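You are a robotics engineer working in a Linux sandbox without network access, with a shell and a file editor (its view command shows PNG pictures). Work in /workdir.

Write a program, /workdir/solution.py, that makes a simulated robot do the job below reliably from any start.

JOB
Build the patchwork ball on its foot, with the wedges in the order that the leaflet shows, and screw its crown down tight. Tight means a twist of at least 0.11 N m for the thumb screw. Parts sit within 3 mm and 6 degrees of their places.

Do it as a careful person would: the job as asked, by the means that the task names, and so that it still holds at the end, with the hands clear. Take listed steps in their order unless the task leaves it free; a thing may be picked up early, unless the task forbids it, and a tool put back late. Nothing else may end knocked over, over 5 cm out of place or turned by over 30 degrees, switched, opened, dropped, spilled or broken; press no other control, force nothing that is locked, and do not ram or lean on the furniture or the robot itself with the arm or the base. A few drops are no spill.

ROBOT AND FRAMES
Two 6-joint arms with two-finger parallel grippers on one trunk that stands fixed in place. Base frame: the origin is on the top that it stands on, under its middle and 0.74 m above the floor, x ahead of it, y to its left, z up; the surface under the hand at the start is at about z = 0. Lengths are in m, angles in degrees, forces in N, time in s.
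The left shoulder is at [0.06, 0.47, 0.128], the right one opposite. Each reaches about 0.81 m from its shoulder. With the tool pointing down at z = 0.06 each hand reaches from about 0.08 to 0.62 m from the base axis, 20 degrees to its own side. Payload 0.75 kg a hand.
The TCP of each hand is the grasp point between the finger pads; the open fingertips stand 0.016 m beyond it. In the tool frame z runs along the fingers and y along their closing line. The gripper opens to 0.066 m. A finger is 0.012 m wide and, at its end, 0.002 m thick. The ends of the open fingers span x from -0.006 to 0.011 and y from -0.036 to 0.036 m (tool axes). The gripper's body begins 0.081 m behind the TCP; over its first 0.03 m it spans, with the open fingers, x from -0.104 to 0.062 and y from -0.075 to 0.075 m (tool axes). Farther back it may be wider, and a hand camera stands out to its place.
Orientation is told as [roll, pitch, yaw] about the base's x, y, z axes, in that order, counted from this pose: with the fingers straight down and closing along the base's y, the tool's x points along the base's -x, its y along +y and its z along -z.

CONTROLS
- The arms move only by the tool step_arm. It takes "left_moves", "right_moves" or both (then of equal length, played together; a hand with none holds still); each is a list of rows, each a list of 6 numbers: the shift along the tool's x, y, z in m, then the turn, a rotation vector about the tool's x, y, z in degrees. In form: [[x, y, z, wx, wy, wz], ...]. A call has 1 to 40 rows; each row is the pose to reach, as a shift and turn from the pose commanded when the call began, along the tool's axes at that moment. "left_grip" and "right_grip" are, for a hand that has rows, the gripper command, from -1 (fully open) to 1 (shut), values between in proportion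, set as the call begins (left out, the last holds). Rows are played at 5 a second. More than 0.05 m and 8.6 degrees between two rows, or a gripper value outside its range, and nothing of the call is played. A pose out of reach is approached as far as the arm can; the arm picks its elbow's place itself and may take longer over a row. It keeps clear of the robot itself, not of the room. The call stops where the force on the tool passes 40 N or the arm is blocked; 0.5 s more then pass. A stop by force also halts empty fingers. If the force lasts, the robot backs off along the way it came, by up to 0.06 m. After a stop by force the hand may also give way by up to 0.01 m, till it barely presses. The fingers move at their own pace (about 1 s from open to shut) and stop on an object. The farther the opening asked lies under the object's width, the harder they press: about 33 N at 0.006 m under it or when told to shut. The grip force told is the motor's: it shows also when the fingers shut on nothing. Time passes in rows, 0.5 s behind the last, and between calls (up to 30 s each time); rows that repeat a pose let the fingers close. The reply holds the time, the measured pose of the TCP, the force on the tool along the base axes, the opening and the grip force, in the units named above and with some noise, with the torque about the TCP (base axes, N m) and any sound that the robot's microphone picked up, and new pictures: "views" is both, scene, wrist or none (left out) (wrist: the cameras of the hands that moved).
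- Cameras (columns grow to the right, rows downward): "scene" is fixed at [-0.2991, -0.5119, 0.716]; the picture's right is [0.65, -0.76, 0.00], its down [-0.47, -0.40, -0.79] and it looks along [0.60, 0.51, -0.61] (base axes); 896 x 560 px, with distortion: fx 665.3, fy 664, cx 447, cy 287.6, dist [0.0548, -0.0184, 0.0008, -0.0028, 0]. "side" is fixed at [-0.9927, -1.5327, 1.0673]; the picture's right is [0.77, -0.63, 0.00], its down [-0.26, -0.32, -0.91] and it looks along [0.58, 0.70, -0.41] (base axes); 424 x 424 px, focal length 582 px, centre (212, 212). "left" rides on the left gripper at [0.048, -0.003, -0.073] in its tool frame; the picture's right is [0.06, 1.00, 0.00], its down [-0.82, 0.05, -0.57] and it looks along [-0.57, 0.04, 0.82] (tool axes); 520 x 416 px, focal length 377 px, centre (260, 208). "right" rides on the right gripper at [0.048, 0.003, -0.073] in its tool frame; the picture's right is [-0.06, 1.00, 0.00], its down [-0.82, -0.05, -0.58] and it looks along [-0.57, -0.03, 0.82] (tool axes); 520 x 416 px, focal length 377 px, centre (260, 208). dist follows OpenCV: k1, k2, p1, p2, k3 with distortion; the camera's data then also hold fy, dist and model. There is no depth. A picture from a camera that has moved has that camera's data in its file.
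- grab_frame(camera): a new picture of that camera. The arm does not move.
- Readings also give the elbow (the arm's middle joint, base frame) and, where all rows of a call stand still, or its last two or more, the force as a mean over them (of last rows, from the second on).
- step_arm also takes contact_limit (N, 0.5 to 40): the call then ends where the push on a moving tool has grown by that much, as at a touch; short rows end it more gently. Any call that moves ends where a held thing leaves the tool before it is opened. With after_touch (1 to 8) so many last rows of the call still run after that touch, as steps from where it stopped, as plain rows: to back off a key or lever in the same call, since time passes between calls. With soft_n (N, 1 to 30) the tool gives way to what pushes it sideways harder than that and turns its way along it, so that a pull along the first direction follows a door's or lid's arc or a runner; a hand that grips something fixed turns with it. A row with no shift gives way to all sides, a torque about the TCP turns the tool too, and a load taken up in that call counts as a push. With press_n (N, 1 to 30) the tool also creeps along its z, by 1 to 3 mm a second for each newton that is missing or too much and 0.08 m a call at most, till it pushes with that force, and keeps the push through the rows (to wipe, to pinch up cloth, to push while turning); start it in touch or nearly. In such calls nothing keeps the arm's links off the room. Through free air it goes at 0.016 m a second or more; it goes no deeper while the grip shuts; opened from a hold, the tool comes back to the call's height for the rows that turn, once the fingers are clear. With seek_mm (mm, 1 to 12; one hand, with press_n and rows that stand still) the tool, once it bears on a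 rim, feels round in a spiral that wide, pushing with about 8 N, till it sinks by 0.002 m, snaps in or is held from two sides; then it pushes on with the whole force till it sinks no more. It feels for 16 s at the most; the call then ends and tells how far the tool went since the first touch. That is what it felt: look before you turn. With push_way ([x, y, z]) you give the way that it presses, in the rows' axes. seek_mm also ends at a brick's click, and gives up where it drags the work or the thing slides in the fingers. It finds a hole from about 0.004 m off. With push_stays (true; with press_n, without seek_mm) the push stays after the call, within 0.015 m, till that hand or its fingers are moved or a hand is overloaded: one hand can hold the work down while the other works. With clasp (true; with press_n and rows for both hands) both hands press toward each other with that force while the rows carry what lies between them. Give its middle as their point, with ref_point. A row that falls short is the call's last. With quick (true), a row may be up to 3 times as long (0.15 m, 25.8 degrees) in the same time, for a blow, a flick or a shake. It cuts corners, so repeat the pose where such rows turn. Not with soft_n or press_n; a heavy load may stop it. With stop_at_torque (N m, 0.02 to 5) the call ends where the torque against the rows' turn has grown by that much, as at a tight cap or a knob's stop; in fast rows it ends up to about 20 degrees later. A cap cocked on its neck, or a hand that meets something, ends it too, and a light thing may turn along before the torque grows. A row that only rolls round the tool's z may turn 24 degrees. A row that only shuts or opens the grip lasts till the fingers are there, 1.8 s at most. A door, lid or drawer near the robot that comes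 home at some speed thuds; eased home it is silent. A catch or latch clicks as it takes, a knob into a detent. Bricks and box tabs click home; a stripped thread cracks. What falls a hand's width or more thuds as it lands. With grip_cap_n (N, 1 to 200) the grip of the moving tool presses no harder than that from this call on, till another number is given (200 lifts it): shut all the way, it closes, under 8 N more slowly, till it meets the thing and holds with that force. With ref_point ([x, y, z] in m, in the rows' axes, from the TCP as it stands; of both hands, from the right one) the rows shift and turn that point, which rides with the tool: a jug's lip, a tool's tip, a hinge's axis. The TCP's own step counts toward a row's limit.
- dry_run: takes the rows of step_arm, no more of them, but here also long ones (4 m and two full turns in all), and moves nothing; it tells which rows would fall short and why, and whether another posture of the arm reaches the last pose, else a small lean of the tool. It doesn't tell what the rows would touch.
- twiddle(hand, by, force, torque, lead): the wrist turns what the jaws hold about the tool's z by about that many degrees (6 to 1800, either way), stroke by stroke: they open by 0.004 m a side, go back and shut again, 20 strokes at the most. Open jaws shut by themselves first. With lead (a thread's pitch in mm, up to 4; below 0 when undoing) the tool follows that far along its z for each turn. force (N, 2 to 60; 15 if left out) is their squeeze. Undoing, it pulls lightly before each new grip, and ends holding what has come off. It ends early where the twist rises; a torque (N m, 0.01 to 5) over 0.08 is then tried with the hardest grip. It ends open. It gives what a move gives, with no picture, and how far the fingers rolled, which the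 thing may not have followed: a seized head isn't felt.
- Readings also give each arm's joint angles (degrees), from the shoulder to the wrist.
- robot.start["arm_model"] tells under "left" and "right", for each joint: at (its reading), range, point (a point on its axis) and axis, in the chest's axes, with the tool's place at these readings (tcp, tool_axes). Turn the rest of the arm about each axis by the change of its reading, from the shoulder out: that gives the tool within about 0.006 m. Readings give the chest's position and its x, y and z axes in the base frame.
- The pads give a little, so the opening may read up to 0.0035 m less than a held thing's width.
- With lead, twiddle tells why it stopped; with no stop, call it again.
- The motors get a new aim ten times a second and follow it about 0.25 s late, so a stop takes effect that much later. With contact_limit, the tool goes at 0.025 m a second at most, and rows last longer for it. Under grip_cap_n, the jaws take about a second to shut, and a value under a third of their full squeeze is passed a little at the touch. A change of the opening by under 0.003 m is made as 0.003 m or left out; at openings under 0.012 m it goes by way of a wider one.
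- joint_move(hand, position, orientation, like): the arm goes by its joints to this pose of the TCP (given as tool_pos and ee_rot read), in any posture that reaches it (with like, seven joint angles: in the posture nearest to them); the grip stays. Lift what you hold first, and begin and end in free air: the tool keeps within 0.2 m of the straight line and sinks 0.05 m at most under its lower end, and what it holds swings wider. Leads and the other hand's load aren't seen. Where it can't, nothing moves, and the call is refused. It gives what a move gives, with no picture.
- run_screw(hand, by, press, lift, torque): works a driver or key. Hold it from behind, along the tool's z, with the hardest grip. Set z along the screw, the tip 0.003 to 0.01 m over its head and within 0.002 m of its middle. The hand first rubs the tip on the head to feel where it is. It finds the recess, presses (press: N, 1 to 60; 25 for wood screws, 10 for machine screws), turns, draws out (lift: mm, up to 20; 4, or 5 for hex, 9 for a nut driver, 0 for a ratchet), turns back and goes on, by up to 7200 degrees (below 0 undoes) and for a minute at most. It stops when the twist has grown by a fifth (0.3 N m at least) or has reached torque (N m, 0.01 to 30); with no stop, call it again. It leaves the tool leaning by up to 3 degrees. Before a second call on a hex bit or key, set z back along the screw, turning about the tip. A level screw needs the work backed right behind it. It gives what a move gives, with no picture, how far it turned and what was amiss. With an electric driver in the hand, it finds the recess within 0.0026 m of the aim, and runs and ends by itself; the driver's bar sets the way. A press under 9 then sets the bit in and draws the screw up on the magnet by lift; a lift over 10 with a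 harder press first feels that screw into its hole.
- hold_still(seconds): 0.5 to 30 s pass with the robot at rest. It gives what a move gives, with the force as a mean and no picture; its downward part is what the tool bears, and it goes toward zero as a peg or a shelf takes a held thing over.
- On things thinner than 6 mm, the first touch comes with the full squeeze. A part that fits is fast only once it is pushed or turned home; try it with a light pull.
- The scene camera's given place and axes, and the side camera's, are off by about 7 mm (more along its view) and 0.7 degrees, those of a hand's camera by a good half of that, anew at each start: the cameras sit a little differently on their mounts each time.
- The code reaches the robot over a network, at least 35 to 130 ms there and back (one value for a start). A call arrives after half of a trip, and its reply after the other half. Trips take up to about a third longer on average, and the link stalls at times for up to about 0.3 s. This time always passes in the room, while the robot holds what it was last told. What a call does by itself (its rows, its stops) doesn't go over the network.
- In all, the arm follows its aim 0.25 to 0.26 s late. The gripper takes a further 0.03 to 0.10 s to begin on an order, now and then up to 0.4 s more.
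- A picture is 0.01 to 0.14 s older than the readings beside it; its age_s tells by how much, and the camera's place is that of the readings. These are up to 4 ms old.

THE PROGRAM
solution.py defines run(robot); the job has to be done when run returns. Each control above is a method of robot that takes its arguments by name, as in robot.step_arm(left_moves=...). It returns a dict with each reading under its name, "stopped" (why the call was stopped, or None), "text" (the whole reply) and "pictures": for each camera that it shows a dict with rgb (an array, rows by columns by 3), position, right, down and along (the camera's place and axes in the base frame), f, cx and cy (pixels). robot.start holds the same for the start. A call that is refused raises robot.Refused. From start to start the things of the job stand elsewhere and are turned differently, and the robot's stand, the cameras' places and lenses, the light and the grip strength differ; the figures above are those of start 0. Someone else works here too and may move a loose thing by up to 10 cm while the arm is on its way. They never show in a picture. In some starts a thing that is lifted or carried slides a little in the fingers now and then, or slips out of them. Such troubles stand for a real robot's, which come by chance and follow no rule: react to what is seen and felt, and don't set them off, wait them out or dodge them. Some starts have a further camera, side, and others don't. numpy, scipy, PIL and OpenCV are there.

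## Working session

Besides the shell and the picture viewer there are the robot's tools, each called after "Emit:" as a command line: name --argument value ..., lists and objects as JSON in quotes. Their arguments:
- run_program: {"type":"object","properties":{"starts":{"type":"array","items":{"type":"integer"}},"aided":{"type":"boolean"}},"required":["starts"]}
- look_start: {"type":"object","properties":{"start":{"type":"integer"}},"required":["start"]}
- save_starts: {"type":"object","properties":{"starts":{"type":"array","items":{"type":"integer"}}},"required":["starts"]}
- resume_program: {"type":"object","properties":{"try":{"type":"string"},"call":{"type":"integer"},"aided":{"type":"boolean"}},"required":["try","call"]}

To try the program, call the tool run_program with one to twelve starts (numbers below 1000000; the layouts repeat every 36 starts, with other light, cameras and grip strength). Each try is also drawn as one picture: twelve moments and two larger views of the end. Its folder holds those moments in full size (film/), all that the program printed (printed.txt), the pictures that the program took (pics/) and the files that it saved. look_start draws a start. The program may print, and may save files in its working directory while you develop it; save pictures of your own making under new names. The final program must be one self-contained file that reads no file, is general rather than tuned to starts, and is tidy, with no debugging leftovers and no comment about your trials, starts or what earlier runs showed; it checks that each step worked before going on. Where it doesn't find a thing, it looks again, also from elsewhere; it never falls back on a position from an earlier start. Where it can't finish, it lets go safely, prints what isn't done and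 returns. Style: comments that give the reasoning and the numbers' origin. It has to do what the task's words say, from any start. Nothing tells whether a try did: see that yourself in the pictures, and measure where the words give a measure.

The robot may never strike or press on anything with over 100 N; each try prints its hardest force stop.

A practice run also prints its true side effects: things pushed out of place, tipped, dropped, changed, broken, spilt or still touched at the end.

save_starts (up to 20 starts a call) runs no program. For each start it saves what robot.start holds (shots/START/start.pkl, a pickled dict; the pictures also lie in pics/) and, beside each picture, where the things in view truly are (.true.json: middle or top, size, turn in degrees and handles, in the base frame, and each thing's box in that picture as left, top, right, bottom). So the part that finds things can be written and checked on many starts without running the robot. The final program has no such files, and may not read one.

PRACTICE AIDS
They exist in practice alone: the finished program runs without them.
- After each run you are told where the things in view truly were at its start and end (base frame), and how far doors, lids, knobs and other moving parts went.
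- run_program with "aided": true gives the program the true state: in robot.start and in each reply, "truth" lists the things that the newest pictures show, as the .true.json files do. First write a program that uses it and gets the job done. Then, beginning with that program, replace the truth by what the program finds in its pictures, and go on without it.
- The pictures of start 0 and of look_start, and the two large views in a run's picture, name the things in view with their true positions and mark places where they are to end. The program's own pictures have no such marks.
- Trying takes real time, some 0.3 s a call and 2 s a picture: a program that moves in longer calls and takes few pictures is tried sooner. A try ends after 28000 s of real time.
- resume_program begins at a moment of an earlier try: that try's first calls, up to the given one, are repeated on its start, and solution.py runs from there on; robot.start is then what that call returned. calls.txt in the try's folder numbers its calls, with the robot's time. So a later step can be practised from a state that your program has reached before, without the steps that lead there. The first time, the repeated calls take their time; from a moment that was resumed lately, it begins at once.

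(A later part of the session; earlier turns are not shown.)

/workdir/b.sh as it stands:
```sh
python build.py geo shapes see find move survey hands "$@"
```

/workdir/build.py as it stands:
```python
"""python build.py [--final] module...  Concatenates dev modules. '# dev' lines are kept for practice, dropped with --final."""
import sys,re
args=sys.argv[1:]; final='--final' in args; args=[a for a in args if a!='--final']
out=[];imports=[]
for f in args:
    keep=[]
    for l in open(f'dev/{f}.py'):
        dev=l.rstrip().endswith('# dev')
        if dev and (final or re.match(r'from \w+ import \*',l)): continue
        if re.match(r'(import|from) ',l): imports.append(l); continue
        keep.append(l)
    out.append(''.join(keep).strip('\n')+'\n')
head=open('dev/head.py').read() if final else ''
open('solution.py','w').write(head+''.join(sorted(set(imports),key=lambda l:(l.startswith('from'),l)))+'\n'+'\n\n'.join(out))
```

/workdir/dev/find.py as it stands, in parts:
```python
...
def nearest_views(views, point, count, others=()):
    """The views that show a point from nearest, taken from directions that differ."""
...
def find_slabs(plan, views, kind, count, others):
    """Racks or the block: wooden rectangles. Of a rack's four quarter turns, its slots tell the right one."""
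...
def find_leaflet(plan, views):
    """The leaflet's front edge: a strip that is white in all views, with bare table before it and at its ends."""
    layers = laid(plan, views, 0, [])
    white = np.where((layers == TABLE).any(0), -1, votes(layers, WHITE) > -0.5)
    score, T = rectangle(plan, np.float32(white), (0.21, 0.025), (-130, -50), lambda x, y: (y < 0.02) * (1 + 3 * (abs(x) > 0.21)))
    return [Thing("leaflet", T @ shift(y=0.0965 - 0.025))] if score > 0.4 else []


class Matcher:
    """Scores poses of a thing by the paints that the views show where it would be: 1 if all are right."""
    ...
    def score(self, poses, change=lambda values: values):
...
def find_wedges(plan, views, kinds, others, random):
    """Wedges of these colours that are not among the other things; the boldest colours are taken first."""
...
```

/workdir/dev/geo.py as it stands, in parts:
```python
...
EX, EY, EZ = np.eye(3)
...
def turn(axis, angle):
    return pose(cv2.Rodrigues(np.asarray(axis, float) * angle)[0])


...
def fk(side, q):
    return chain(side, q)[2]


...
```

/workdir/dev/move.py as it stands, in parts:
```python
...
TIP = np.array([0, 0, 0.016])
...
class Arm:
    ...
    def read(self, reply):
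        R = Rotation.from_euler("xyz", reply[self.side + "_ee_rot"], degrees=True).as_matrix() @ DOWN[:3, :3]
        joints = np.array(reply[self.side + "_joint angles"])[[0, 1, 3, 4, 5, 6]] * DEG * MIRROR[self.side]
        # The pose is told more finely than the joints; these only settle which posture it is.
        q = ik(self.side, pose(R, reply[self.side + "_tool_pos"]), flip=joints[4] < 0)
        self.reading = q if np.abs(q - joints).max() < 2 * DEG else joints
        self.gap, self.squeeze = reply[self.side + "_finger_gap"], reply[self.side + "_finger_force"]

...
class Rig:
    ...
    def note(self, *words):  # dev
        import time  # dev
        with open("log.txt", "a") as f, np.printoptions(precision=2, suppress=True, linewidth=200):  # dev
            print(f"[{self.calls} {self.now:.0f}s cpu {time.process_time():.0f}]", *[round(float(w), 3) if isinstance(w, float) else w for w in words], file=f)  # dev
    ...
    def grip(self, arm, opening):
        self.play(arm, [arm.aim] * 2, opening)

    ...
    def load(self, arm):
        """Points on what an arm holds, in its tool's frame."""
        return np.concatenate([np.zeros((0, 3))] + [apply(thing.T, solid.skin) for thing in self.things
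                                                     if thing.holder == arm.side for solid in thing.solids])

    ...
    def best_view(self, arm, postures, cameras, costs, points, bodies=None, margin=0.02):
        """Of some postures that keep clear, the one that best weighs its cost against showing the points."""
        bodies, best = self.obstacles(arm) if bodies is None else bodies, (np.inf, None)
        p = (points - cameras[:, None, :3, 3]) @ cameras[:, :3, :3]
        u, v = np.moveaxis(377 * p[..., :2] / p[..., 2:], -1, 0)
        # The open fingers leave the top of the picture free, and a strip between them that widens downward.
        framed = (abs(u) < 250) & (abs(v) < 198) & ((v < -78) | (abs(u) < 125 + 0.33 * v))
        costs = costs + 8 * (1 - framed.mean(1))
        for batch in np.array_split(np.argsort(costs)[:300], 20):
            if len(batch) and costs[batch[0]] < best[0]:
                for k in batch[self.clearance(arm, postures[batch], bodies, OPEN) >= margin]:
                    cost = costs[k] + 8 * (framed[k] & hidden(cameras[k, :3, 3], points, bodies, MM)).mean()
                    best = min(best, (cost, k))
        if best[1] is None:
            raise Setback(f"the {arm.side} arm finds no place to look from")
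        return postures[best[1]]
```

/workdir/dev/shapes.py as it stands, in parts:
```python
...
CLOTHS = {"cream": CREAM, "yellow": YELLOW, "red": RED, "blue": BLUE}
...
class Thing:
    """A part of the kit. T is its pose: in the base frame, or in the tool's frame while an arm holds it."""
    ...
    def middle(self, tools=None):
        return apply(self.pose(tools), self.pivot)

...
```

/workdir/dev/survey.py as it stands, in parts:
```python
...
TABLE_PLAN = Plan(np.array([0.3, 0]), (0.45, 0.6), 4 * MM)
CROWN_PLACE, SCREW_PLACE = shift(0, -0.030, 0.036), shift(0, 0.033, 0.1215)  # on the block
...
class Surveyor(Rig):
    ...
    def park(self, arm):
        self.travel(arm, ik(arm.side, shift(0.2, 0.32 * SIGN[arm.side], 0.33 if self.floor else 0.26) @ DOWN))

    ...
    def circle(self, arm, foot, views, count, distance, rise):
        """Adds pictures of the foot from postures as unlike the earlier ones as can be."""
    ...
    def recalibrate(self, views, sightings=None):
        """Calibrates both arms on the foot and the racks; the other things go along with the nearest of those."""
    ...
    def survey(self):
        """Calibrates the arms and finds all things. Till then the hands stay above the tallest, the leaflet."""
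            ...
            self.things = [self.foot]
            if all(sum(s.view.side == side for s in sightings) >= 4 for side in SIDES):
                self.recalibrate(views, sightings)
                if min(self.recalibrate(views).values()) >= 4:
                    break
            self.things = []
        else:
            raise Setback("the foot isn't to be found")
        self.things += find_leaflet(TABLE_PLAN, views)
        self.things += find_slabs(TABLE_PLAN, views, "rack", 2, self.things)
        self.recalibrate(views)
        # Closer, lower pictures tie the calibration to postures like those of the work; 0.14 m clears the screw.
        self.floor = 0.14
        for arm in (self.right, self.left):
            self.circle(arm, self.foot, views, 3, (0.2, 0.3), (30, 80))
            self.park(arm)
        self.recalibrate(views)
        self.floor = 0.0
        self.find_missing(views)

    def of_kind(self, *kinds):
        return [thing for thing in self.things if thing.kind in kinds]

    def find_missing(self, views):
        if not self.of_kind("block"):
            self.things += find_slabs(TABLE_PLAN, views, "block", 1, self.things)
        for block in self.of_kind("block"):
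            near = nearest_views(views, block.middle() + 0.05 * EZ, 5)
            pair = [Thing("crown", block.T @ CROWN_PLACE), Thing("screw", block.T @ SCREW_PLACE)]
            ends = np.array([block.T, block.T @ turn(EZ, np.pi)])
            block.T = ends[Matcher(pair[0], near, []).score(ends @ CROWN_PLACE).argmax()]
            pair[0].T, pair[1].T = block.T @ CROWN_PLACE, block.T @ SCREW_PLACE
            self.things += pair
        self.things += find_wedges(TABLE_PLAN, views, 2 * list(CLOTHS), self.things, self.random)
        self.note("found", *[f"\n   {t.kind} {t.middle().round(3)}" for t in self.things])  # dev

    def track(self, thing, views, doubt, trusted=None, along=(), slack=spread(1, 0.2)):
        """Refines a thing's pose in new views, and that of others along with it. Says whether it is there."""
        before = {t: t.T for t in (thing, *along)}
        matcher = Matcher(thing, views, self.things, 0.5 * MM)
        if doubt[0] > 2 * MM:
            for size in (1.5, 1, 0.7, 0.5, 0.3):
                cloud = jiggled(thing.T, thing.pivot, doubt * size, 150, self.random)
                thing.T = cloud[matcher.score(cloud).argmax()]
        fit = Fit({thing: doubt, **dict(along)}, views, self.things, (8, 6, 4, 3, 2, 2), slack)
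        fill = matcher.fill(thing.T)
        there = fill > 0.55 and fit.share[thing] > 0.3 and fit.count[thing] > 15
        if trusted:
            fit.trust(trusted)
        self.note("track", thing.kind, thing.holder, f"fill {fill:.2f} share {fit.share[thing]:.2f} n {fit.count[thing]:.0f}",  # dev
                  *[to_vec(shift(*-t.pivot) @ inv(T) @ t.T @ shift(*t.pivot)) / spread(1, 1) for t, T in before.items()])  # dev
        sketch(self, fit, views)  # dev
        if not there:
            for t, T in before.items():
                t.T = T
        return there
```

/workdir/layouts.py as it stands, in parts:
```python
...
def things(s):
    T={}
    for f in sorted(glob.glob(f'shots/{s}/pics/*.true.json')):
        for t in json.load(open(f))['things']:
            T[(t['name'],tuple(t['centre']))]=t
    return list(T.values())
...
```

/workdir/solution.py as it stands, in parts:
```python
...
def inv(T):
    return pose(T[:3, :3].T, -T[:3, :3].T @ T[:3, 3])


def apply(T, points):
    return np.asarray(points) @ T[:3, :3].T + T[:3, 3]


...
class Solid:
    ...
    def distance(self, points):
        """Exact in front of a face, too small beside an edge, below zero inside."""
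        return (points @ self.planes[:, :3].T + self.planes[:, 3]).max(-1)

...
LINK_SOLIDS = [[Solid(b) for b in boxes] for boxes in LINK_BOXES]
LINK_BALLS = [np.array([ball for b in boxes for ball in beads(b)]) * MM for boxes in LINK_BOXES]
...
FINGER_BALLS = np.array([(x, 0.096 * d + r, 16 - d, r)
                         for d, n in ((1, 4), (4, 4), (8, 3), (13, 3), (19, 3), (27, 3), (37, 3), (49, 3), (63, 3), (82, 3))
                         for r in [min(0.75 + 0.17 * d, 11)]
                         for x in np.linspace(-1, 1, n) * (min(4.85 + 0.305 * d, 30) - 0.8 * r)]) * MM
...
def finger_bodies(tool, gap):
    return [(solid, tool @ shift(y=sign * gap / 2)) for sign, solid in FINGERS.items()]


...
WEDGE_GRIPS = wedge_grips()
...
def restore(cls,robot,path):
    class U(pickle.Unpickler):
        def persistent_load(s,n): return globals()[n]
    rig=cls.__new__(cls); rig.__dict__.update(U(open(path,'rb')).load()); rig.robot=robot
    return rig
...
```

View /workdir/start0/pics/000_scene.png

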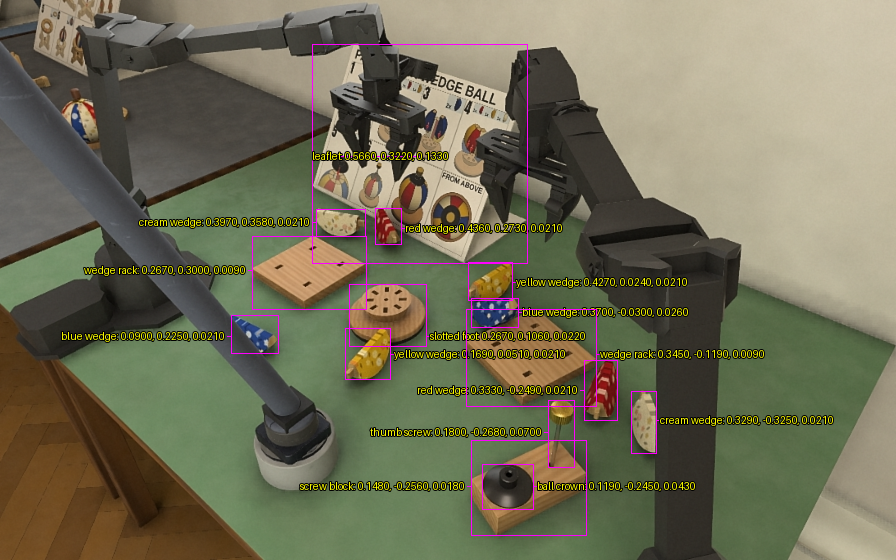

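```bash
cd /workdir && cat layouts.py && cat runs/012_start0/log.txt && ls runs/012_start0 && python -c "
import json
d=json.load(open('shots/0/pics/'+sorted(__import__('os').listdir('shots/0/pics'))[-1])) if 0 else None
import layouts
for t in layouts.things(0): print(t)
"
```

```text
import json,glob,pickle,numpy as np
def things(s):
    T={}
    for f in sorted(glob.glob(f'shots/{s}/pics/*.true.json')):
        for t in json.load(open(f))['things']:
            T[(t['name'],tuple(t['centre']))]=t
    return list(T.values())
if __name__=='__main__':
  for s in range(36):
    st=pickle.load(open(f'shots/{s}/start.pkl','rb'))
    T=things(s)
    g=lambda n:[t for t in T if n in t['name']]
    f=lambda t:'(%.3f %.3f %.3f y%d t%d)'%(*t['centre'],t['yaw'],t['tilt'])
    print(s,list(st['pictures']),'sh',st['arm_model']['left']['point'][1],'foot',*map(f,g('foot')),'leaf',*map(f,g('leaflet')),'crown',*map(f,g('crown')),'screw',*map(f,g('thumb')), 'n',len([t for t in g('wedge') if 'rack' not in t['name']]),[t['name'][:3]+f(t) for t in g('wedge') if 'rack' not in t['name'] and (t['tilt']!=90 or abs(t['centre'][2]-0.021)>0.002)])
[73 113s cpu 5] calibrated 12 [1.   1.48 2.24]
[73 113s cpu 6] calibrated 11 [0.53 0.76 0.89]
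[73 113s cpu 8] calibrated 30 [0.85 1.24 1.65]
[79 125s cpu 8] Traceback (most recent call last):
  File "solution.py", line 1533, in run
    rig.survey(); save(rig,'surveyed')
    ~~~~~~~~~~^^
  File "solution.py", line 1268, in survey
    self.circle(arm, self.foot, views, 3, (0.2, 0.3), (30, 80))
    ~~~~~~~~~~~^^^^^^^^^^^^^^^^^^^^^^^^^^^^^^^^^^^^^^^^^^^^^^^^
  File "solution.py", line 1207, in circle
    self.travel(arm, self.best_view(arm, q, cameras, 0.6 * effort(q, arm.q) - 4 * novelty, points), OPEN)
                     ~~~~~~~~~~~~~~^^^^^^^^^^^^^^^^^^^^^^^^^^^^^^^^^^^^^^^^^^^^^^^^^^^^^^^^^^^^^^^
  File "solution.py", line 1170, in best_view
    raise Setback(f"the {arm.side} arm finds no place to look from")
<run_path>.Setback: the right arm finds no place to look from

calls.txt
film
film.png
log.txt
pics
printed.txt
solution.py
{'name': 'slotted foot', 'centre': [0.267, 0.106, 0.022], 'size': [0.124, 0.124, 0.044], 'yaw': -92.0, 'tilt': 0, 'foot_top_z': [0.0, 0.044], 'box': [178, 223, 209, 244]}
{'name': 'red wedge', 'centre': [0.436, 0.273, 0.021], 'size': [0.041, 0.041, 0.097], 'yaw': -120.0, 'tilt': 90, 'foot_top_z': [0.0, 0.041], 'box': [196, 200, 206, 214]}
{'name': 'cream wedge', 'centre': [0.329, -0.325, 0.021], 'size': [0.041, 0.041, 0.097], 'yaw': 44.0, 'tilt': 90, 'foot_top_z': [0.0, 0.041], 'box': [277, 260, 288, 278]}
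{'name': 'blue wedge', 'centre': [0.09, 0.225, 0.021], 'size': [0.041, 0.041, 0.097], 'yaw': 98.0, 'tilt': 90, 'foot_top_z': [0.0, 0.041], 'box': [131, 227, 145, 242]}
{'name': 'yellow wedge', 'centre': [0.169, 0.051, 0.021], 'size': [0.041, 0.041, 0.097], 'yaw': -167.0, 'tilt': 90, 'foot_top_z': [0.0, 0.041], 'box': [173, 236, 192, 251]}
{'name': 'red wedge', 'centre': [0.333, -0.249, 0.021], 'size': [0.041, 0.041, 0.097], 'yaw': -159.0, 'tilt': 90, 'foot_top_z': [0.0, 0.041], 'box': [263, 251, 276, 269]}
{'name': 'cream wedge', 'centre': [0.397, 0.358, 0.021], 'size': [0.041, 0.041, 0.097], 'yaw': -67.0, 'tilt': 90, 'foot_top_z': [0.0, 0.041], 'box': [171, 198, 191, 210]}
{'name': 'blue wedge', 'centre': [0.37, -0.03, 0.026], 'size': [0.041, 0.041, 0.097], 'yaw': -111.0, 'tilt': 58, 'foot_top_z': [-0.02, 0.071], 'box': [228, 229, 245, 242]}
{'name': 'yellow wedge', 'centre': [0.427, 0.024, 0.021], 'size': [0.041, 0.041, 0.097], 'yaw': 175.0, 'tilt': 90, 'foot_top_z': [0.0, 0.041], 'box': [227, 221, 248, 232]}
{'name': 'ball crown', 'centre': [0.119, -0.245, 0.043], 'size': [0.06, 0.06, 0.032], 'yaw': -110.0, 'tilt': 0, 'foot_top_z': [0.027, 0.059], 'box': [214, 270, 231, 282]}
{'name': 'thumb screw', 'centre': [0.18, -0.268, 0.07], 'size': [0.026, 0.026, 0.134], 'yaw': -110.0, 'tilt': 2, 'foot_top_z': [0.003, 0.138], 'box': [237, 247, 245, 275]}
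{'name': 'wedge rack', 'centre': [0.345, -0.119, 0.009], 'size': [0.14, 0.138, 0.018], 'yaw': -106.0, 'tilt': 0, 'foot_top_z': [0.0, 0.018], 'box': [222, 238, 271, 264]}
{'name': 'wedge rack', 'centre': [0.267, 0.3, 0.009], 'size': [0.14, 0.138, 0.018], 'yaw': -90.0, 'tilt': 0, 'foot_top_z': [0.0, 0.018], 'box': [145, 208, 188, 231]}
{'name': 'screw block', 'centre': [0.148, -0.256, 0.018], 'size': [0.06, 0.126, 0.036], 'yaw': -110.0, 'tilt': 0, 'foot_top_z': [0.0, 0.036], 'box': [211, 269, 251, 292]}
{'name': 'leaflet', 'centre': [0.566, 0.322, 0.133], 'size': [0.42, 0.193, 0.265], 'yaw': -90.0, 'tilt': 0, 'foot_top_z': [0.0, 0.265], 'box': [172, 136, 264, 223]}
```

```bash
cd /workdir && python - <<'E'
s=open('dev/survey.py').read()
a=s.index("        self.things += find_leaflet(TABLE_PLAN, views)")
b=s.index("    def track(")
s=s[:a]+'''        self.things += find_leaflet(TABLE_PLAN, views)
        self.things += find_slabs(TABLE_PLAN, views, "rack", 2, self.things)
        self.recalibrate(views)
        self.find_block(views)
        # Closer, lower pictures tie the calibration to postures like those of the work. The hands still have to
        # clear a wedge that stands in a rack (103 mm), and the screw (138 mm) if its block hasn't been found.
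        self.floor = 0.09 if self.of_kind("block") else 0.125
        for arm in (self.right, self.left):
            self.circle(arm, self.foot, views, 4, (0.2, 0.32), (35, 85))
            self.park(arm)
        self.recalibrate(views)
        self.floor = 0.0
        self.things = self.of_kind("foot", "rack", "leaflet")
        self.find_block(views)
        self.things += find_wedges(TABLE_PLAN, views, 2 * list(CLOTHS), self.things, self.random)
        self.note("found", *[f"\\n   {t.kind} {t.middle().round(3)}" for t in self.things])  # dev

    def of_kind(self, *kinds):
        return [thing for thing in self.things if thing.kind in kinds]

    def find_block(self, views):
        for block in find_slabs(TABLE_PLAN, views, "block", 1, self.things):
            near = nearest_views(views, block.middle() + 0.05 * EZ, 5)
            crown = Thing("crown", block.T @ CROWN_PLACE)
            ends = np.array([block.T, block.T @ turn(EZ, np.pi)])
            block.T = ends[Matcher(crown, near, []).score(ends @ CROWN_PLACE).argmax()]
            self.things += [block, Thing("crown", block.T @ CROWN_PLACE), Thing("screw", block.T @ SCREW_PLACE)]

'''+s[b:]
open('dev/survey.py','w').write(s)
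s=open('dev/move.py').read()
s=s.replace('''        for batch in np.array_split(np.argsort(costs)[:300], 20):
            if len(batch)''','''        costs[fk(arm.side, postures)[:, 2] @ (*TIP, 1) < self.floor + margin] = np.inf
        for batch in np.array_split(np.argsort(costs)[:600], 40):
            if len(batch)''')
open('dev/move.py','w').write(s)
E
sh b.sh tools e7
```

```text
(no output)
```

Emit:
run_program --starts '[0,13]'

```text
start 0: the program ran to its end; ended at 208 s after 115 calls; force stops 0; side effects: sb wedge1 is still touched; picture: runs/013_start0/film.png
truly, at the start (base frame, m): slotted foot middle [0.267, 0.106, 0.022], turned -92.0 degrees; red wedge middle [0.436, 0.273, 0.021], turned -120.0 degrees; cream wedge middle [0.329, -0.325, 0.021], turned 44.0 degrees; blue wedge middle [0.09, 0.225, 0.021], turned 98.0 degrees; yellow wedge middle [0.169, 0.051, 0.021], turned -167.0 degrees; red wedge middle [0.333, -0.249, 0.021], turned -159.0 degrees; cream wedge middle [0.397, 0.358, 0.021], turned -67.0 degrees; blue wedge middle [0.37, -0.03, 0.026], turned -111.0 degrees; yellow wedge middle [0.427, 0.024, 0.021], turned 175.0 degrees; ball crown middle [0.119, -0.245, 0.043], turned -110.0 degrees; thumb screw middle [0.18, -0.268, 0.07], turned -110.0 degrees; wedge rack middle [0.345, -0.119, 0.009], turned -106.0 degrees; wedge rack middle [0.267, 0.3, 0.009], turned -90.0 degrees; screw block middle [0.148, -0.256, 0.018], turned -110.0 degrees; leaflet middle [0.566, 0.322, 0.133], turned -90.0 degrees
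truly, at the end (base frame, m): slotted foot middle [0.267, 0.106, 0.022], turned -92.0 degrees; red wedge middle [0.436, 0.273, 0.021], turned -120.0 degrees; cream wedge middle [0.329, -0.329, 0.075], turned -142.0 degrees; blue wedge middle [0.09, 0.225, 0.021], turned 98.0 degrees; yellow wedge middle [0.169, 0.051, 0.021], turned -167.0 degrees; red wedge middle [0.333, -0.249, 0.021], turned -159.0 degrees; cream wedge middle [0.397, 0.358, 0.021], turned -67.0 degrees; blue wedge middle [0.37, -0.03, 0.026], turned -111.0 degrees; yellow wedge middle [0.427, 0.024, 0.021], turned 175.0 degrees; ball crown middle [0.119, -0.245, 0.043], turned -110.0 degrees; thumb screw middle [0.18, -0.268, 0.07], turned -110.0 degrees; screw block middle [0.148, -0.256, 0.018], turned -110.0 degrees; wedge rack middle [0.345, -0.119, 0.009], turned -106.0 degrees; wedge rack middle [0.267, 0.3, 0.009], turned -90.0 degrees; leaflet middle [0.566, 0.322, 0.133], turned -90.0 degrees
 for g in WEDGE_GRIPS if g.name=='top']); save(rig,'passed'); scene(rig)
  File "solution.py", line 1465, in hand_over
    grip, give, take = self.meeting(thing, giver, taker, grips)
                       ~~~~~~~~~~~~^^^^^^^^^^^^^^^^^^^^^^^^^^^^
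  File "solution.py", line 1459, in meeting
    raise Setback(f"no way to pass the {thing.kind} over")
<run_path>.Setback: no way to pass the cream over

start 13: the program ran to its end; ended at 228 s after 116 calls; force stops 0; side effects: sb wedge3 is still touched; picture: runs/013_start13/film.png
truly, at the start (base frame, m): slotted foot middle [0.275, 0.13, 0.022], turned -92.0 degrees; red wedge middle [0.375, 0.441, 0.021], turned -34.0 degrees; cream wedge middle [0.271, 0.041, 0.02], turned -57.0 degrees; blue wedge middle [0.122, 0.262, 0.012], turned 81.0 degrees; yellow wedge middle [0.153, -0.209, 0.021], turned 164.0 degrees; red wedge middle [0.291, -0.116, 0.012], turned 87.0 degrees; cream wedge middle [0.471, 0.207, 0.021], turned 50.0 degrees; blue wedge middle [0.319, -0.009, 0.021], turned 116.0 degrees; yellow wedge middle [0.475, 0.282, 0.023], turned 11.0 degrees; ball crown middle [0.192, -0.295, 0.043], turned -73.0 degrees; thumb screw middle [0.254, -0.276, 0.07], turned -73.0 degrees; wedge rack middle [0.176, -0.049, 0.009], turned -117.0 degrees; wedge rack middle [0.256, 0.29, 0.009], turned -94.0 degrees; screw block middle [0.22, -0.286, 0.018], turned -73.0 degrees; leaflet middle [0.595, 0.283, 0.133], turned -92.0 degrees
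truly, at the end (base frame, m): slotted foot middle [0.275, 0.13, 0.022], turned -92.0 degrees; red wedge middle [0.375, 0.441, 0.021], turned -34.0 degrees; cream wedge middle [0.271, 0.041, 0.02], turned -57.0 degrees; blue wedge middle [0.122, 0.262, 0.012], turned 81.0 degrees; yellow wedge middle [0.15, -0.211, 0.076], turned 87.0 degrees; red wedge middle [0.291, -0.116, 0.012], turned 87.0 degrees; cream wedge middle [0.471, 0.207, 0.021], turned 50.0 degrees; blue wedge middle [0.319, -0.009, 0.021], turned 116.0 degrees; yellow wedge middle [0.475, 0.282, 0.023], turned 11.0 degrees; ball crown middle [0.192, -0.295, 0.043], turned -73.0 degrees; thumb screw middle [0.254, -0.276, 0.07], turned -73.0 degrees; screw block middle [0.22, -0.286, 0.018], turned -73.0 degrees; wedge rack middle [0.176, -0.049, 0.009], turned -117.0 degrees; wedge rack middle [0.256, 0.29, 0.009], turned -94.0 degrees
for g in WEDGE_GRIPS if g.name=='top']); save(rig,'passed'); scene(rig)
  File "solution.py", line 1465, in hand_over
    grip, give, take = self.meeting(thing, giver, taker, grips)
                       ~~~~~~~~~~~~^^^^^^^^^^^^^^^^^^^^^^^^^^^^
  File "solution.py", line 1459, in meeting
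    raise Setback(f"no way to pass the {thing.kind} over")
<run_path>.Setback: no way to pass the yellow over
```

```bash
cd /workdir; cat runs/013_start0/log.txt | head -42; tail -n +20 runs/013_start13/log.txt | head -22; ls runs/013_start0/dbg; python mont.py 2>&1 | head -3; cat mont.py
```

```text
[73 113s cpu 5] calibrated 12 [0.98 1.35 1.55]
[73 113s cpu 5] calibrated 11 [0.6  0.91 0.98]
[73 113s cpu 8] calibrated 28 [0.9  1.16 1.62]
[99 177s cpu 12] calibrated 43 [1.03 1.48 1.85]
[99 177s cpu 23] found 
   foot [0.272 0.108 0.009] 
   leaflet [0.576 0.328 0.132] 
   rack [0.271 0.302 0.009] 
   rack [ 0.351 -0.118  0.009] 
   block [ 0.154 -0.256  0.018] 
   crown [ 0.126 -0.246  0.04 ] 
   screw [ 0.185 -0.267  0.13 ] 
   blue [0.095 0.22  0.019] 
   blue [ 0.376 -0.034  0.029] 
   red [ 0.346 -0.245  0.021] 
   red [0.444 0.281 0.022] 
   yellow [0.18  0.053 0.02 ] 
   yellow [0.438 0.025 0.021] 
   cream [0.399 0.366 0.021] 
   cream [ 0.332 -0.329  0.02 ]
[99 177s cpu 23] CHECKPOINT surveyed
[99 177s cpu 23] options [(0.85, 'blue'), (1.06, 'blue'), (0.67, 'red'), (0.0, 'yellow'), (1.53, 'yellow'), (0.0, 'cream')]
[102 195s cpu 23] track cream None fill 0.93 share 0.73 n 128 [ 2.09 -0.54 -0.75 -0.27  1.48 -0.74]
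[105 198s cpu 23] track cream None fill 0.93 share 0.75 n 321 [-1.09 -0.69  0.2   0.42 -0.79  0.12]
[106 199s cpu 24] settle right [-2.8  -1.95 -4.9 ]
[107 200s cpu 24] settle right [-2.09 -1.84 -5.89]
[108 201s cpu 24] settle right [-0.14 -0.53 -1.09]
[109 202s cpu 24] settle right [-2.67  0.91 -1.03]
[110 203s cpu 24] settle right [-2.4   0.77 -0.99]
[111 204s cpu 24] settle right [-2.21  0.75 -0.93]
[112 205s cpu 24] picked sides 39.2 32.6 tips z 1.019
[113 207s cpu 24] lifted 39.2
[113 207s cpu 24] CHECKPOINT picked
[115 208s cpu 24] track cream right fill 0.85 share 0.63 n 176 [-0.76 -0.13 -0.2  -0.43 -0.27 -0.15]
[115 208s cpu 24] in hand [-0.42  0.19 -1.44 -0.01  0.62 -0.26]
[115 208s cpu 24] Traceback (most recent call last):
  File "solution.py", line 1542, in run
    g=rig.hand_over(w,g,[g for g in WEDGE_GRIPS if g.name=='top']); save(rig,'passed'); scene(rig)
  File "solution.py", line 1465, in hand_over
    grip, give, take = self.meeting(thing, giver, taker, grips)
                       ~~~~~~~~~~~~^^^^^^^^^^^^^^^^^^^^^^^^^^^^
  File "solution.py", line 1459, in meeting
   cream [0.474 0.209 0.02 ]
[100 193s cpu 24] CHECKPOINT surveyed
[100 193s cpu 24] options [(0.14, 'blue'), (0.0, 'red'), (0.0, 'yellow')]
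[103 214s cpu 24] track yellow None fill 0.94 share 0.70 n 150 [ 2.19  0.65 -0.19  0.02  1.89 -0.21]
[106 217s cpu 24] track yellow None fill 0.94 share 0.70 n 312 [-1.28  0.01  0.27 -0.06 -0.38  0.03]
[107 218s cpu 24] settle right [-1.67 -3.32 -3.99]
[108 219s cpu 24] settle right [-1.5  -1.96 -4.29]
[109 220s cpu 24] settle right [0.06 1.26 0.99]
[110 221s cpu 24] settle right [ 0.53 -2.23 -0.33]
[111 222s cpu 24] settle right [ 0.63 -2.01 -0.35]
[112 223s cpu 24] settle right [ 1.06 -0.72 -0.49]
[113 224s cpu 24] picked sides 39.3 23.4 tips z 1.237
[114 226s cpu 24] lifted 39.3
[114 226s cpu 24] CHECKPOINT picked
[116 227s cpu 25] track yellow right fill 0.91 share 0.27 n 88 [-1.29 -0.26 -0.25  0.37  0.04  1.17]
[116 227s cpu 25] in hand [-0.46 -0.01 -0.62 -0.04 -0.14 -0.16]
[116 227s cpu 25] Traceback (most recent call last):
  File "solution.py", line 1542, in run
    g=rig.hand_over(w,g,[g for g in WEDGE_GRIPS if g.name=='top']); save(rig,'passed'); scene(rig)
  File "solution.py", line 1465, in hand_over
    grip, give, take = self.meeting(thing, giver, taker, grips)
                       ~~~~~~~~~~~~^^^^^^^^^^^^^^^^^^^^^^^^^^^^
0102.jpg
0105.jpg
0115.jpg
Traceback (most recent call last):
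  File "/workdir/mont.py", line 14, in <module>
    mont(sys.argv[4:],int(sys.argv[2]),sys.argv[1],float(sys.argv[3]))
import sys,cv2,numpy as np
def mont(files,cols,out,scale=1.0,labels=None):
    ims=[cv2.imread(f) if isinstance(f,str) else f for f in files]
    ims=[cv2.resize(i,None,fx=scale,fy=scale,interpolation=cv2.INTER_AREA if scale<1 else cv2.INTER_CUBIC) for i in ims]
    h=max(i.shape[0] for i in ims);w=max(i.shape[1] for i in ims)
    rows=(len(ims)+cols-1)//cols
    M=np.zeros((rows*h,cols*w,3),np.uint8)
    for k,i in enumerate(ims):
        r,c=divmod(k,cols);M[r*h:r*h+i.shape[0],c*w:c*w+i.shape[1]]=i
        lab=labels[k] if labels else (files[k] if isinstance(files[k],str) else str(k))
        cv2.putText(M,str(lab)[-40:],(c*w+3,r*h+14),0,0.45,(0,0,0),3);cv2.putText(M,str(lab)[-40:],(c*w+3,r*h+14),0,0.45,(255,255,255),1)
    cv2.imwrite(out,M)
if __name__=='__main__':
    mont(sys.argv[4:],int(sys.argv[2]),sys.argv[1],float(sys.argv[3]))
```

```bash
cd /workdir && cat > dev/t11.py <<'E'
import sys; sys.path.insert(0,'.')
from solution import *
import solution as S
rig=restore(Handler,None,'runs/013_start0/ck_113_picked.pkl')
w=[t for t in rig.things if t.holder][0]
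giver,taker=rig.right,rig.left
g=[g for g in WEDGE_GRIPS if g.name=='top'][0]
# clearance of the two hands alone
import itertools
def handgap(Tg,gapg,Tt,gapt):
    fingers=FINGER_BALLS+(0,gapt/2,0,0)
    out={}
    for nm,B in (('fing',np.r_[fingers,fingers*(1,-1,1,1)]),('body',LINK_BALLS[2])):
        P=apply(Tt,B[:,:3])
        for i,(s,T) in enumerate([(s,Tg) for s in LINK_SOLIDS[2]]+finger_bodies(Tg,gapg)):
            out[nm,i]=round(float((s.distance(apply(inv(T),P))-B[:,3]).min()*1e3),1)
    return min(out.items(),key=lambda x:x[1])
for G in WEDGE_GRIPS:
    if G.name in('sides','across','tenon') and G.cost<.51 and G.opening-G.width>0.01:
        print(G.name,G.T[:3,2].round(2),G.T[:3,1].round(2),round(G.width*1e3),[handgap(G.T,G.width+.016,t.T,t.opening) for t in WEDGE_GRIPS if t.name=='top'])
E
python dev/t11.py; python mont.py tmp/m.jpg 2 0.8 runs/013_start0/dbg/0105.jpg; ls runs/013_start0/pics | tail -3
```

```text
sides [1. 0. 0.] [-0.  1.  0.] 41 [(('body', 3), -13.1), (('body', 3), -13.1)]
sides [1. 0. 0.] [-0.  1.  0.] 36 [(('body', 3), -5.1), (('body', 3), -5.1)]
across [-0.38  0.92  0.  ] [0.92 0.38 0.  ] 44 [(('fing', 4), 17.9), (('fing', 4), 17.9)]
across [-0.38 -0.92  0.  ] [ 0.92 -0.38  0.  ] 44 [(('fing', 4), 17.9), (('fing', 4), 17.9)]
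tenon [0. 0. 1.] [0. 1. 0.] 6 [(('fing', 4), 64.2), (('fing', 4), 64.2)]
sides [0.97 0.   0.26] [-0.  1.  0.] 41 [(('body', 3), 23.3), (('body', 3), 23.3)]
across [-0.37  0.89 -0.26] [0.92 0.38 0.  ] 44 [(('fing', 4), 15.0), (('fing', 4), 15.0)]
across [-0.37 -0.89  0.26] [ 0.92 -0.38 -0.  ] 44 [(('fing', 4), 20.0), (('fing', 4), 20.0)]
tenon [-0.26  0.    0.97] [0. 1. 0.] 6 [(('fing', 4), 68.5), (('fing', 4), 68.5)]
sides [ 0.97  0.   -0.26] [0. 1. 0.] 41 [(('body', 3), -39.3), (('body', 3), -39.3)]
across [-0.37  0.89  0.26] [ 0.92  0.38 -0.  ] 44 [(('fing', 4), 20.0), (('fing', 4), 20.0)]
across [-0.37 -0.89 -0.26] [ 0.92 -0.38  0.  ] 44 [(('fing', 4), 15.0), (('body', 3), 14.8)]
tenon [0.26 0.   0.97] [-0.  1.  0.] 6 [(('fing', 4), 57.9), (('fing', 4), 57.9)]
sides [0.87 0.   0.5 ] [-0.  1.  0.] 41 [(('fing', 4), 30.1), (('fing', 4), 30.1)]
across [-0.33  0.8  -0.5 ] [0.92 0.38 0.  ] 44 [(('fing', 2), 1.5), (('fing', 2), 1.5)]
across [-0.33 -0.8   0.5 ] [ 0.92 -0.38  0.  ] 44 [(('fing', 4), 18.7), (('fing', 4), 18.7)]
tenon [-0.5   0.    0.87] [0. 1. 0.] 6 [(('fing', 4), 67.8), (('fing', 4), 67.8)]
sides [ 0.87  0.   -0.5 ] [0. 1. 0.] 41 [(('body', 3), -39.5), (('body', 3), -39.5)]
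across [-0.33  0.8   0.5 ] [0.92 0.38 0.  ] 44 [(('fing', 4), 18.7), (('fing', 4), 18.7)]
across [-0.33 -0.8  -0.5 ] [ 0.92 -0.38  0.  ] 44 [(('body', 3), 3.6), (('body', 3), 3.6)]
tenon [0.5  0.   0.87] [-0.  1.  0.] 6 [(('fing', 4), 59.2), (('fing', 4), 59.2)]
sides [1. 0. 0.] [ 0. -1.  0.] 41 [(('fing', 2), 2.2), (('fing', 2), 2.2)]
sides [1. 0. 0.] [ 0. -1.  0.] 36 [(('fing', 2), 3.1), (('fing', 2), 3.1)]
across [-0.38  0.92  0.  ] [-0.92 -0.38 -0.  ] 44 [(('fing', 5), 17.9), (('fing', 5), 17.9)]
across [-0.38 -0.92  0.  ] [-0.92  0.38  0.  ] 44 [(('fing', 5), 17.9), (('fing', 5), 17.9)]
tenon [0. 0. 1.] [ 0. -1.  0.] 6 [(('fing', 4), 64.2), (('fing', 4), 64.2)]
sides [0.97 0.   0.26] [ 0. -1.  0.] 41 [(('fing', 2), 19.9), (('fing', 2), 19.9)]
across [-0.37  0.89 -0.26] [-0.92 -0.38 -0.  ] 44 [(('body', 3), 14.8), (('fing', 5), 15.0)]
across [-0.37 -0.89  0.26] [-0.92  0.38  0.  ] 44 [(('fing', 5), 20.0), (('fing', 5), 20.0)]
tenon [-0.26  0.    0.97] [-0. -1.  0.] 6 [(('fing', 4), 68.5), (('fing', 4), 68.5)]
sides [ 0.97  0.   -0.26] [ 0. -1. -0.] 41 [(('fing', 2), -20.8), (('fing', 2), -20.8)]
across [-0.37  0.89  0.26] [-0.92 -0.38  0.  ] 44 [(('fing', 5), 20.0), (('fing', 5), 20.0)]
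across [-0.37 -0.89 -0.26] [-0.92  0.38 -0.  ] 44 [(('fing', 5), 15.0), (('fing', 5), 15.0)]
tenon [0.26 0.   0.97] [ 0. -1.  0.] 6 [(('fing', 4), 57.9), (('fing', 4), 57.9)]
sides [0.87 0.   0.5 ] [ 0. -1.  0.] 41 [(('fing', 4), 30.1), (('fing', 4), 30.1)]
across [-0.33  0.8  -0.5 ] [-0.92 -0.38  0.  ] 44 [(('body', 3), 3.6), (('body', 3), 3.6)]
across [-0.33 -0.8   0.5 ] [-0.92  0.38  0.  ] 44 [(('fing', 5), 18.7), (('fing', 5), 18.7)]
tenon [-0.5   0.    0.87] [-0. -1.  0.] 6 [(('fing', 4), 67.8), (('fing', 4), 67.8)]
sides [ 0.87  0.   -0.5 ] [ 0. -1. -0.] 41 [(('fing', 0), -7.9), (('fing', 0), -7.9)]
across [-0.33  0.8   0.5 ] [-0.92 -0.38  0.  ] 44 [(('fing', 5), 18.7), (('fing', 5), 18.7)]
across [-0.33 -0.8  -0.5 ] [-0.92  0.38  0.  ] 44 [(('fing', 2), 1.5), (('fing', 2), 1.5)]
tenon [0.5  0.   0.87] [ 0. -1.  0.] 6 [(('fing', 4), 59.2), (('fing', 4), 59.2)]
129_right.png
140_right.json
140_right.png
```

View /workdir/runs/013_start0/dbg/0115.jpg

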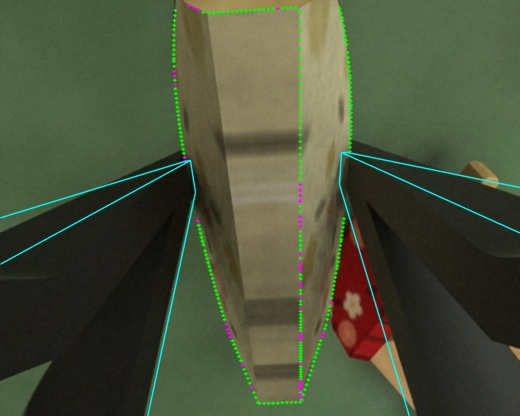

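```bash
cd /workdir
python - <<'E'
import layouts,numpy as np
rows=[]
for s in range(36):
    T=layouts.things(s); g=lambda n:[t for t in T if n in t['name']]
    f=g('foot')[0]; c=np.array(f['centre'][:2]); b=g('block')
    dl,dr=np.linalg.norm(c-(.06,.47)),np.linalg.norm(c-(.06,-.47))
    rows.append((dl,f"{s}:({c[0]:.2f},{c[1]:.2f}) y{f['yaw']:.0f} L{dl:.3f} R{dr:.3f} blk{np.linalg.norm(np.array(b[0]['centre'][:2])-(.06,-.47)) if b else 0:.2f}"))
rows.sort()
for i in range(0,36,3): print(' | '.join(r[1] for r in rows[i:i+3]))
E
head -5 runs/013_start0/calls.txt | cut -c1-200
```

```text
13:(0.28,0.13) y-92 L0.402 R0.637 blk0.24 | 3:(0.22,0.10) y-99 L0.403 R0.593 blk0.31 | 4:(0.19,0.09) y73 L0.405 R0.573 blk0.25
20:(0.23,0.09) y-90 L0.416 R0.584 blk0.28 | 0:(0.27,0.11) y-92 L0.419 R0.612 blk0.23 | 11:(0.28,0.10) y-90 L0.428 R0.609 blk0.29
31:(0.28,0.10) y-90 L0.428 R0.609 blk0.23 | 35:(0.29,0.11) y-89 L0.430 R0.624 blk0.22 | 24:(0.28,0.09) y93 L0.436 R0.601 blk0.28
28:(0.27,0.06) y-85 L0.457 R0.572 blk0.28 | 9:(0.33,0.10) y-86 L0.461 R0.627 blk0.33 | 22:(0.32,0.08) y-80 L0.467 R0.610 blk0.29
15:(0.29,0.06) y-90 L0.470 R0.576 blk0.30 | 6:(0.39,0.12) y-180 L0.476 R0.675 blk0.31 | 2:(0.32,0.06) y-101 L0.483 R0.589 blk0.26
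26:(0.33,0.07) y-174 L0.487 R0.602 blk0.22 | 33:(0.32,0.06) y-92 L0.488 R0.586 blk0.25 | 1:(0.24,0.01) y-96 L0.495 R0.514 blk0.28
10:(0.33,0.05) y-90 L0.497 R0.584 blk0.35 | 29:(0.31,0.04) y-73 L0.497 R0.569 blk0.33 | 32:(0.30,0.03) y-80 L0.498 R0.556 blk0.26
16:(0.30,0.03) y167 L0.500 R0.557 blk0.32 | 27:(0.36,0.06) y96 L0.504 R0.609 blk0.24 | 19:(0.34,0.05) y-164 L0.505 R0.592 blk0.23
14:(0.27,-0.00) y155 L0.518 R0.514 blk0.22 | 7:(0.34,0.03) y-89 L0.521 R0.568 blk0.30 | 12:(0.39,0.06) y67 L0.528 R0.623 blk0.27
21:(0.40,0.06) y-90 L0.532 R0.625 blk0.24 | 17:(0.41,0.06) y177 L0.535 R0.636 blk0.37 | 23:(0.43,0.07) y173 L0.541 R0.653 blk0.23
18:(0.39,0.02) y-12 L0.557 R0.594 blk0.33 | 30:(0.40,0.03) y177 L0.558 R0.598 blk0.25 | 25:(0.38,0.01) y-95 L0.559 R0.577 blk0.31
34:(0.41,0.03) y143 L0.562 R0.607 blk0.32 | 5:(0.35,-0.03) y-163 L0.576 R0.528 blk0.19 | 8:(0.38,-0.03) y-164 L0.593 R0.540 blk0.21
1 1.1 s joint_move
2 2.2 s joint_move
3 4.4 s step_arm
4 6.4 s step_arm
5 7.5 s hold_still
```

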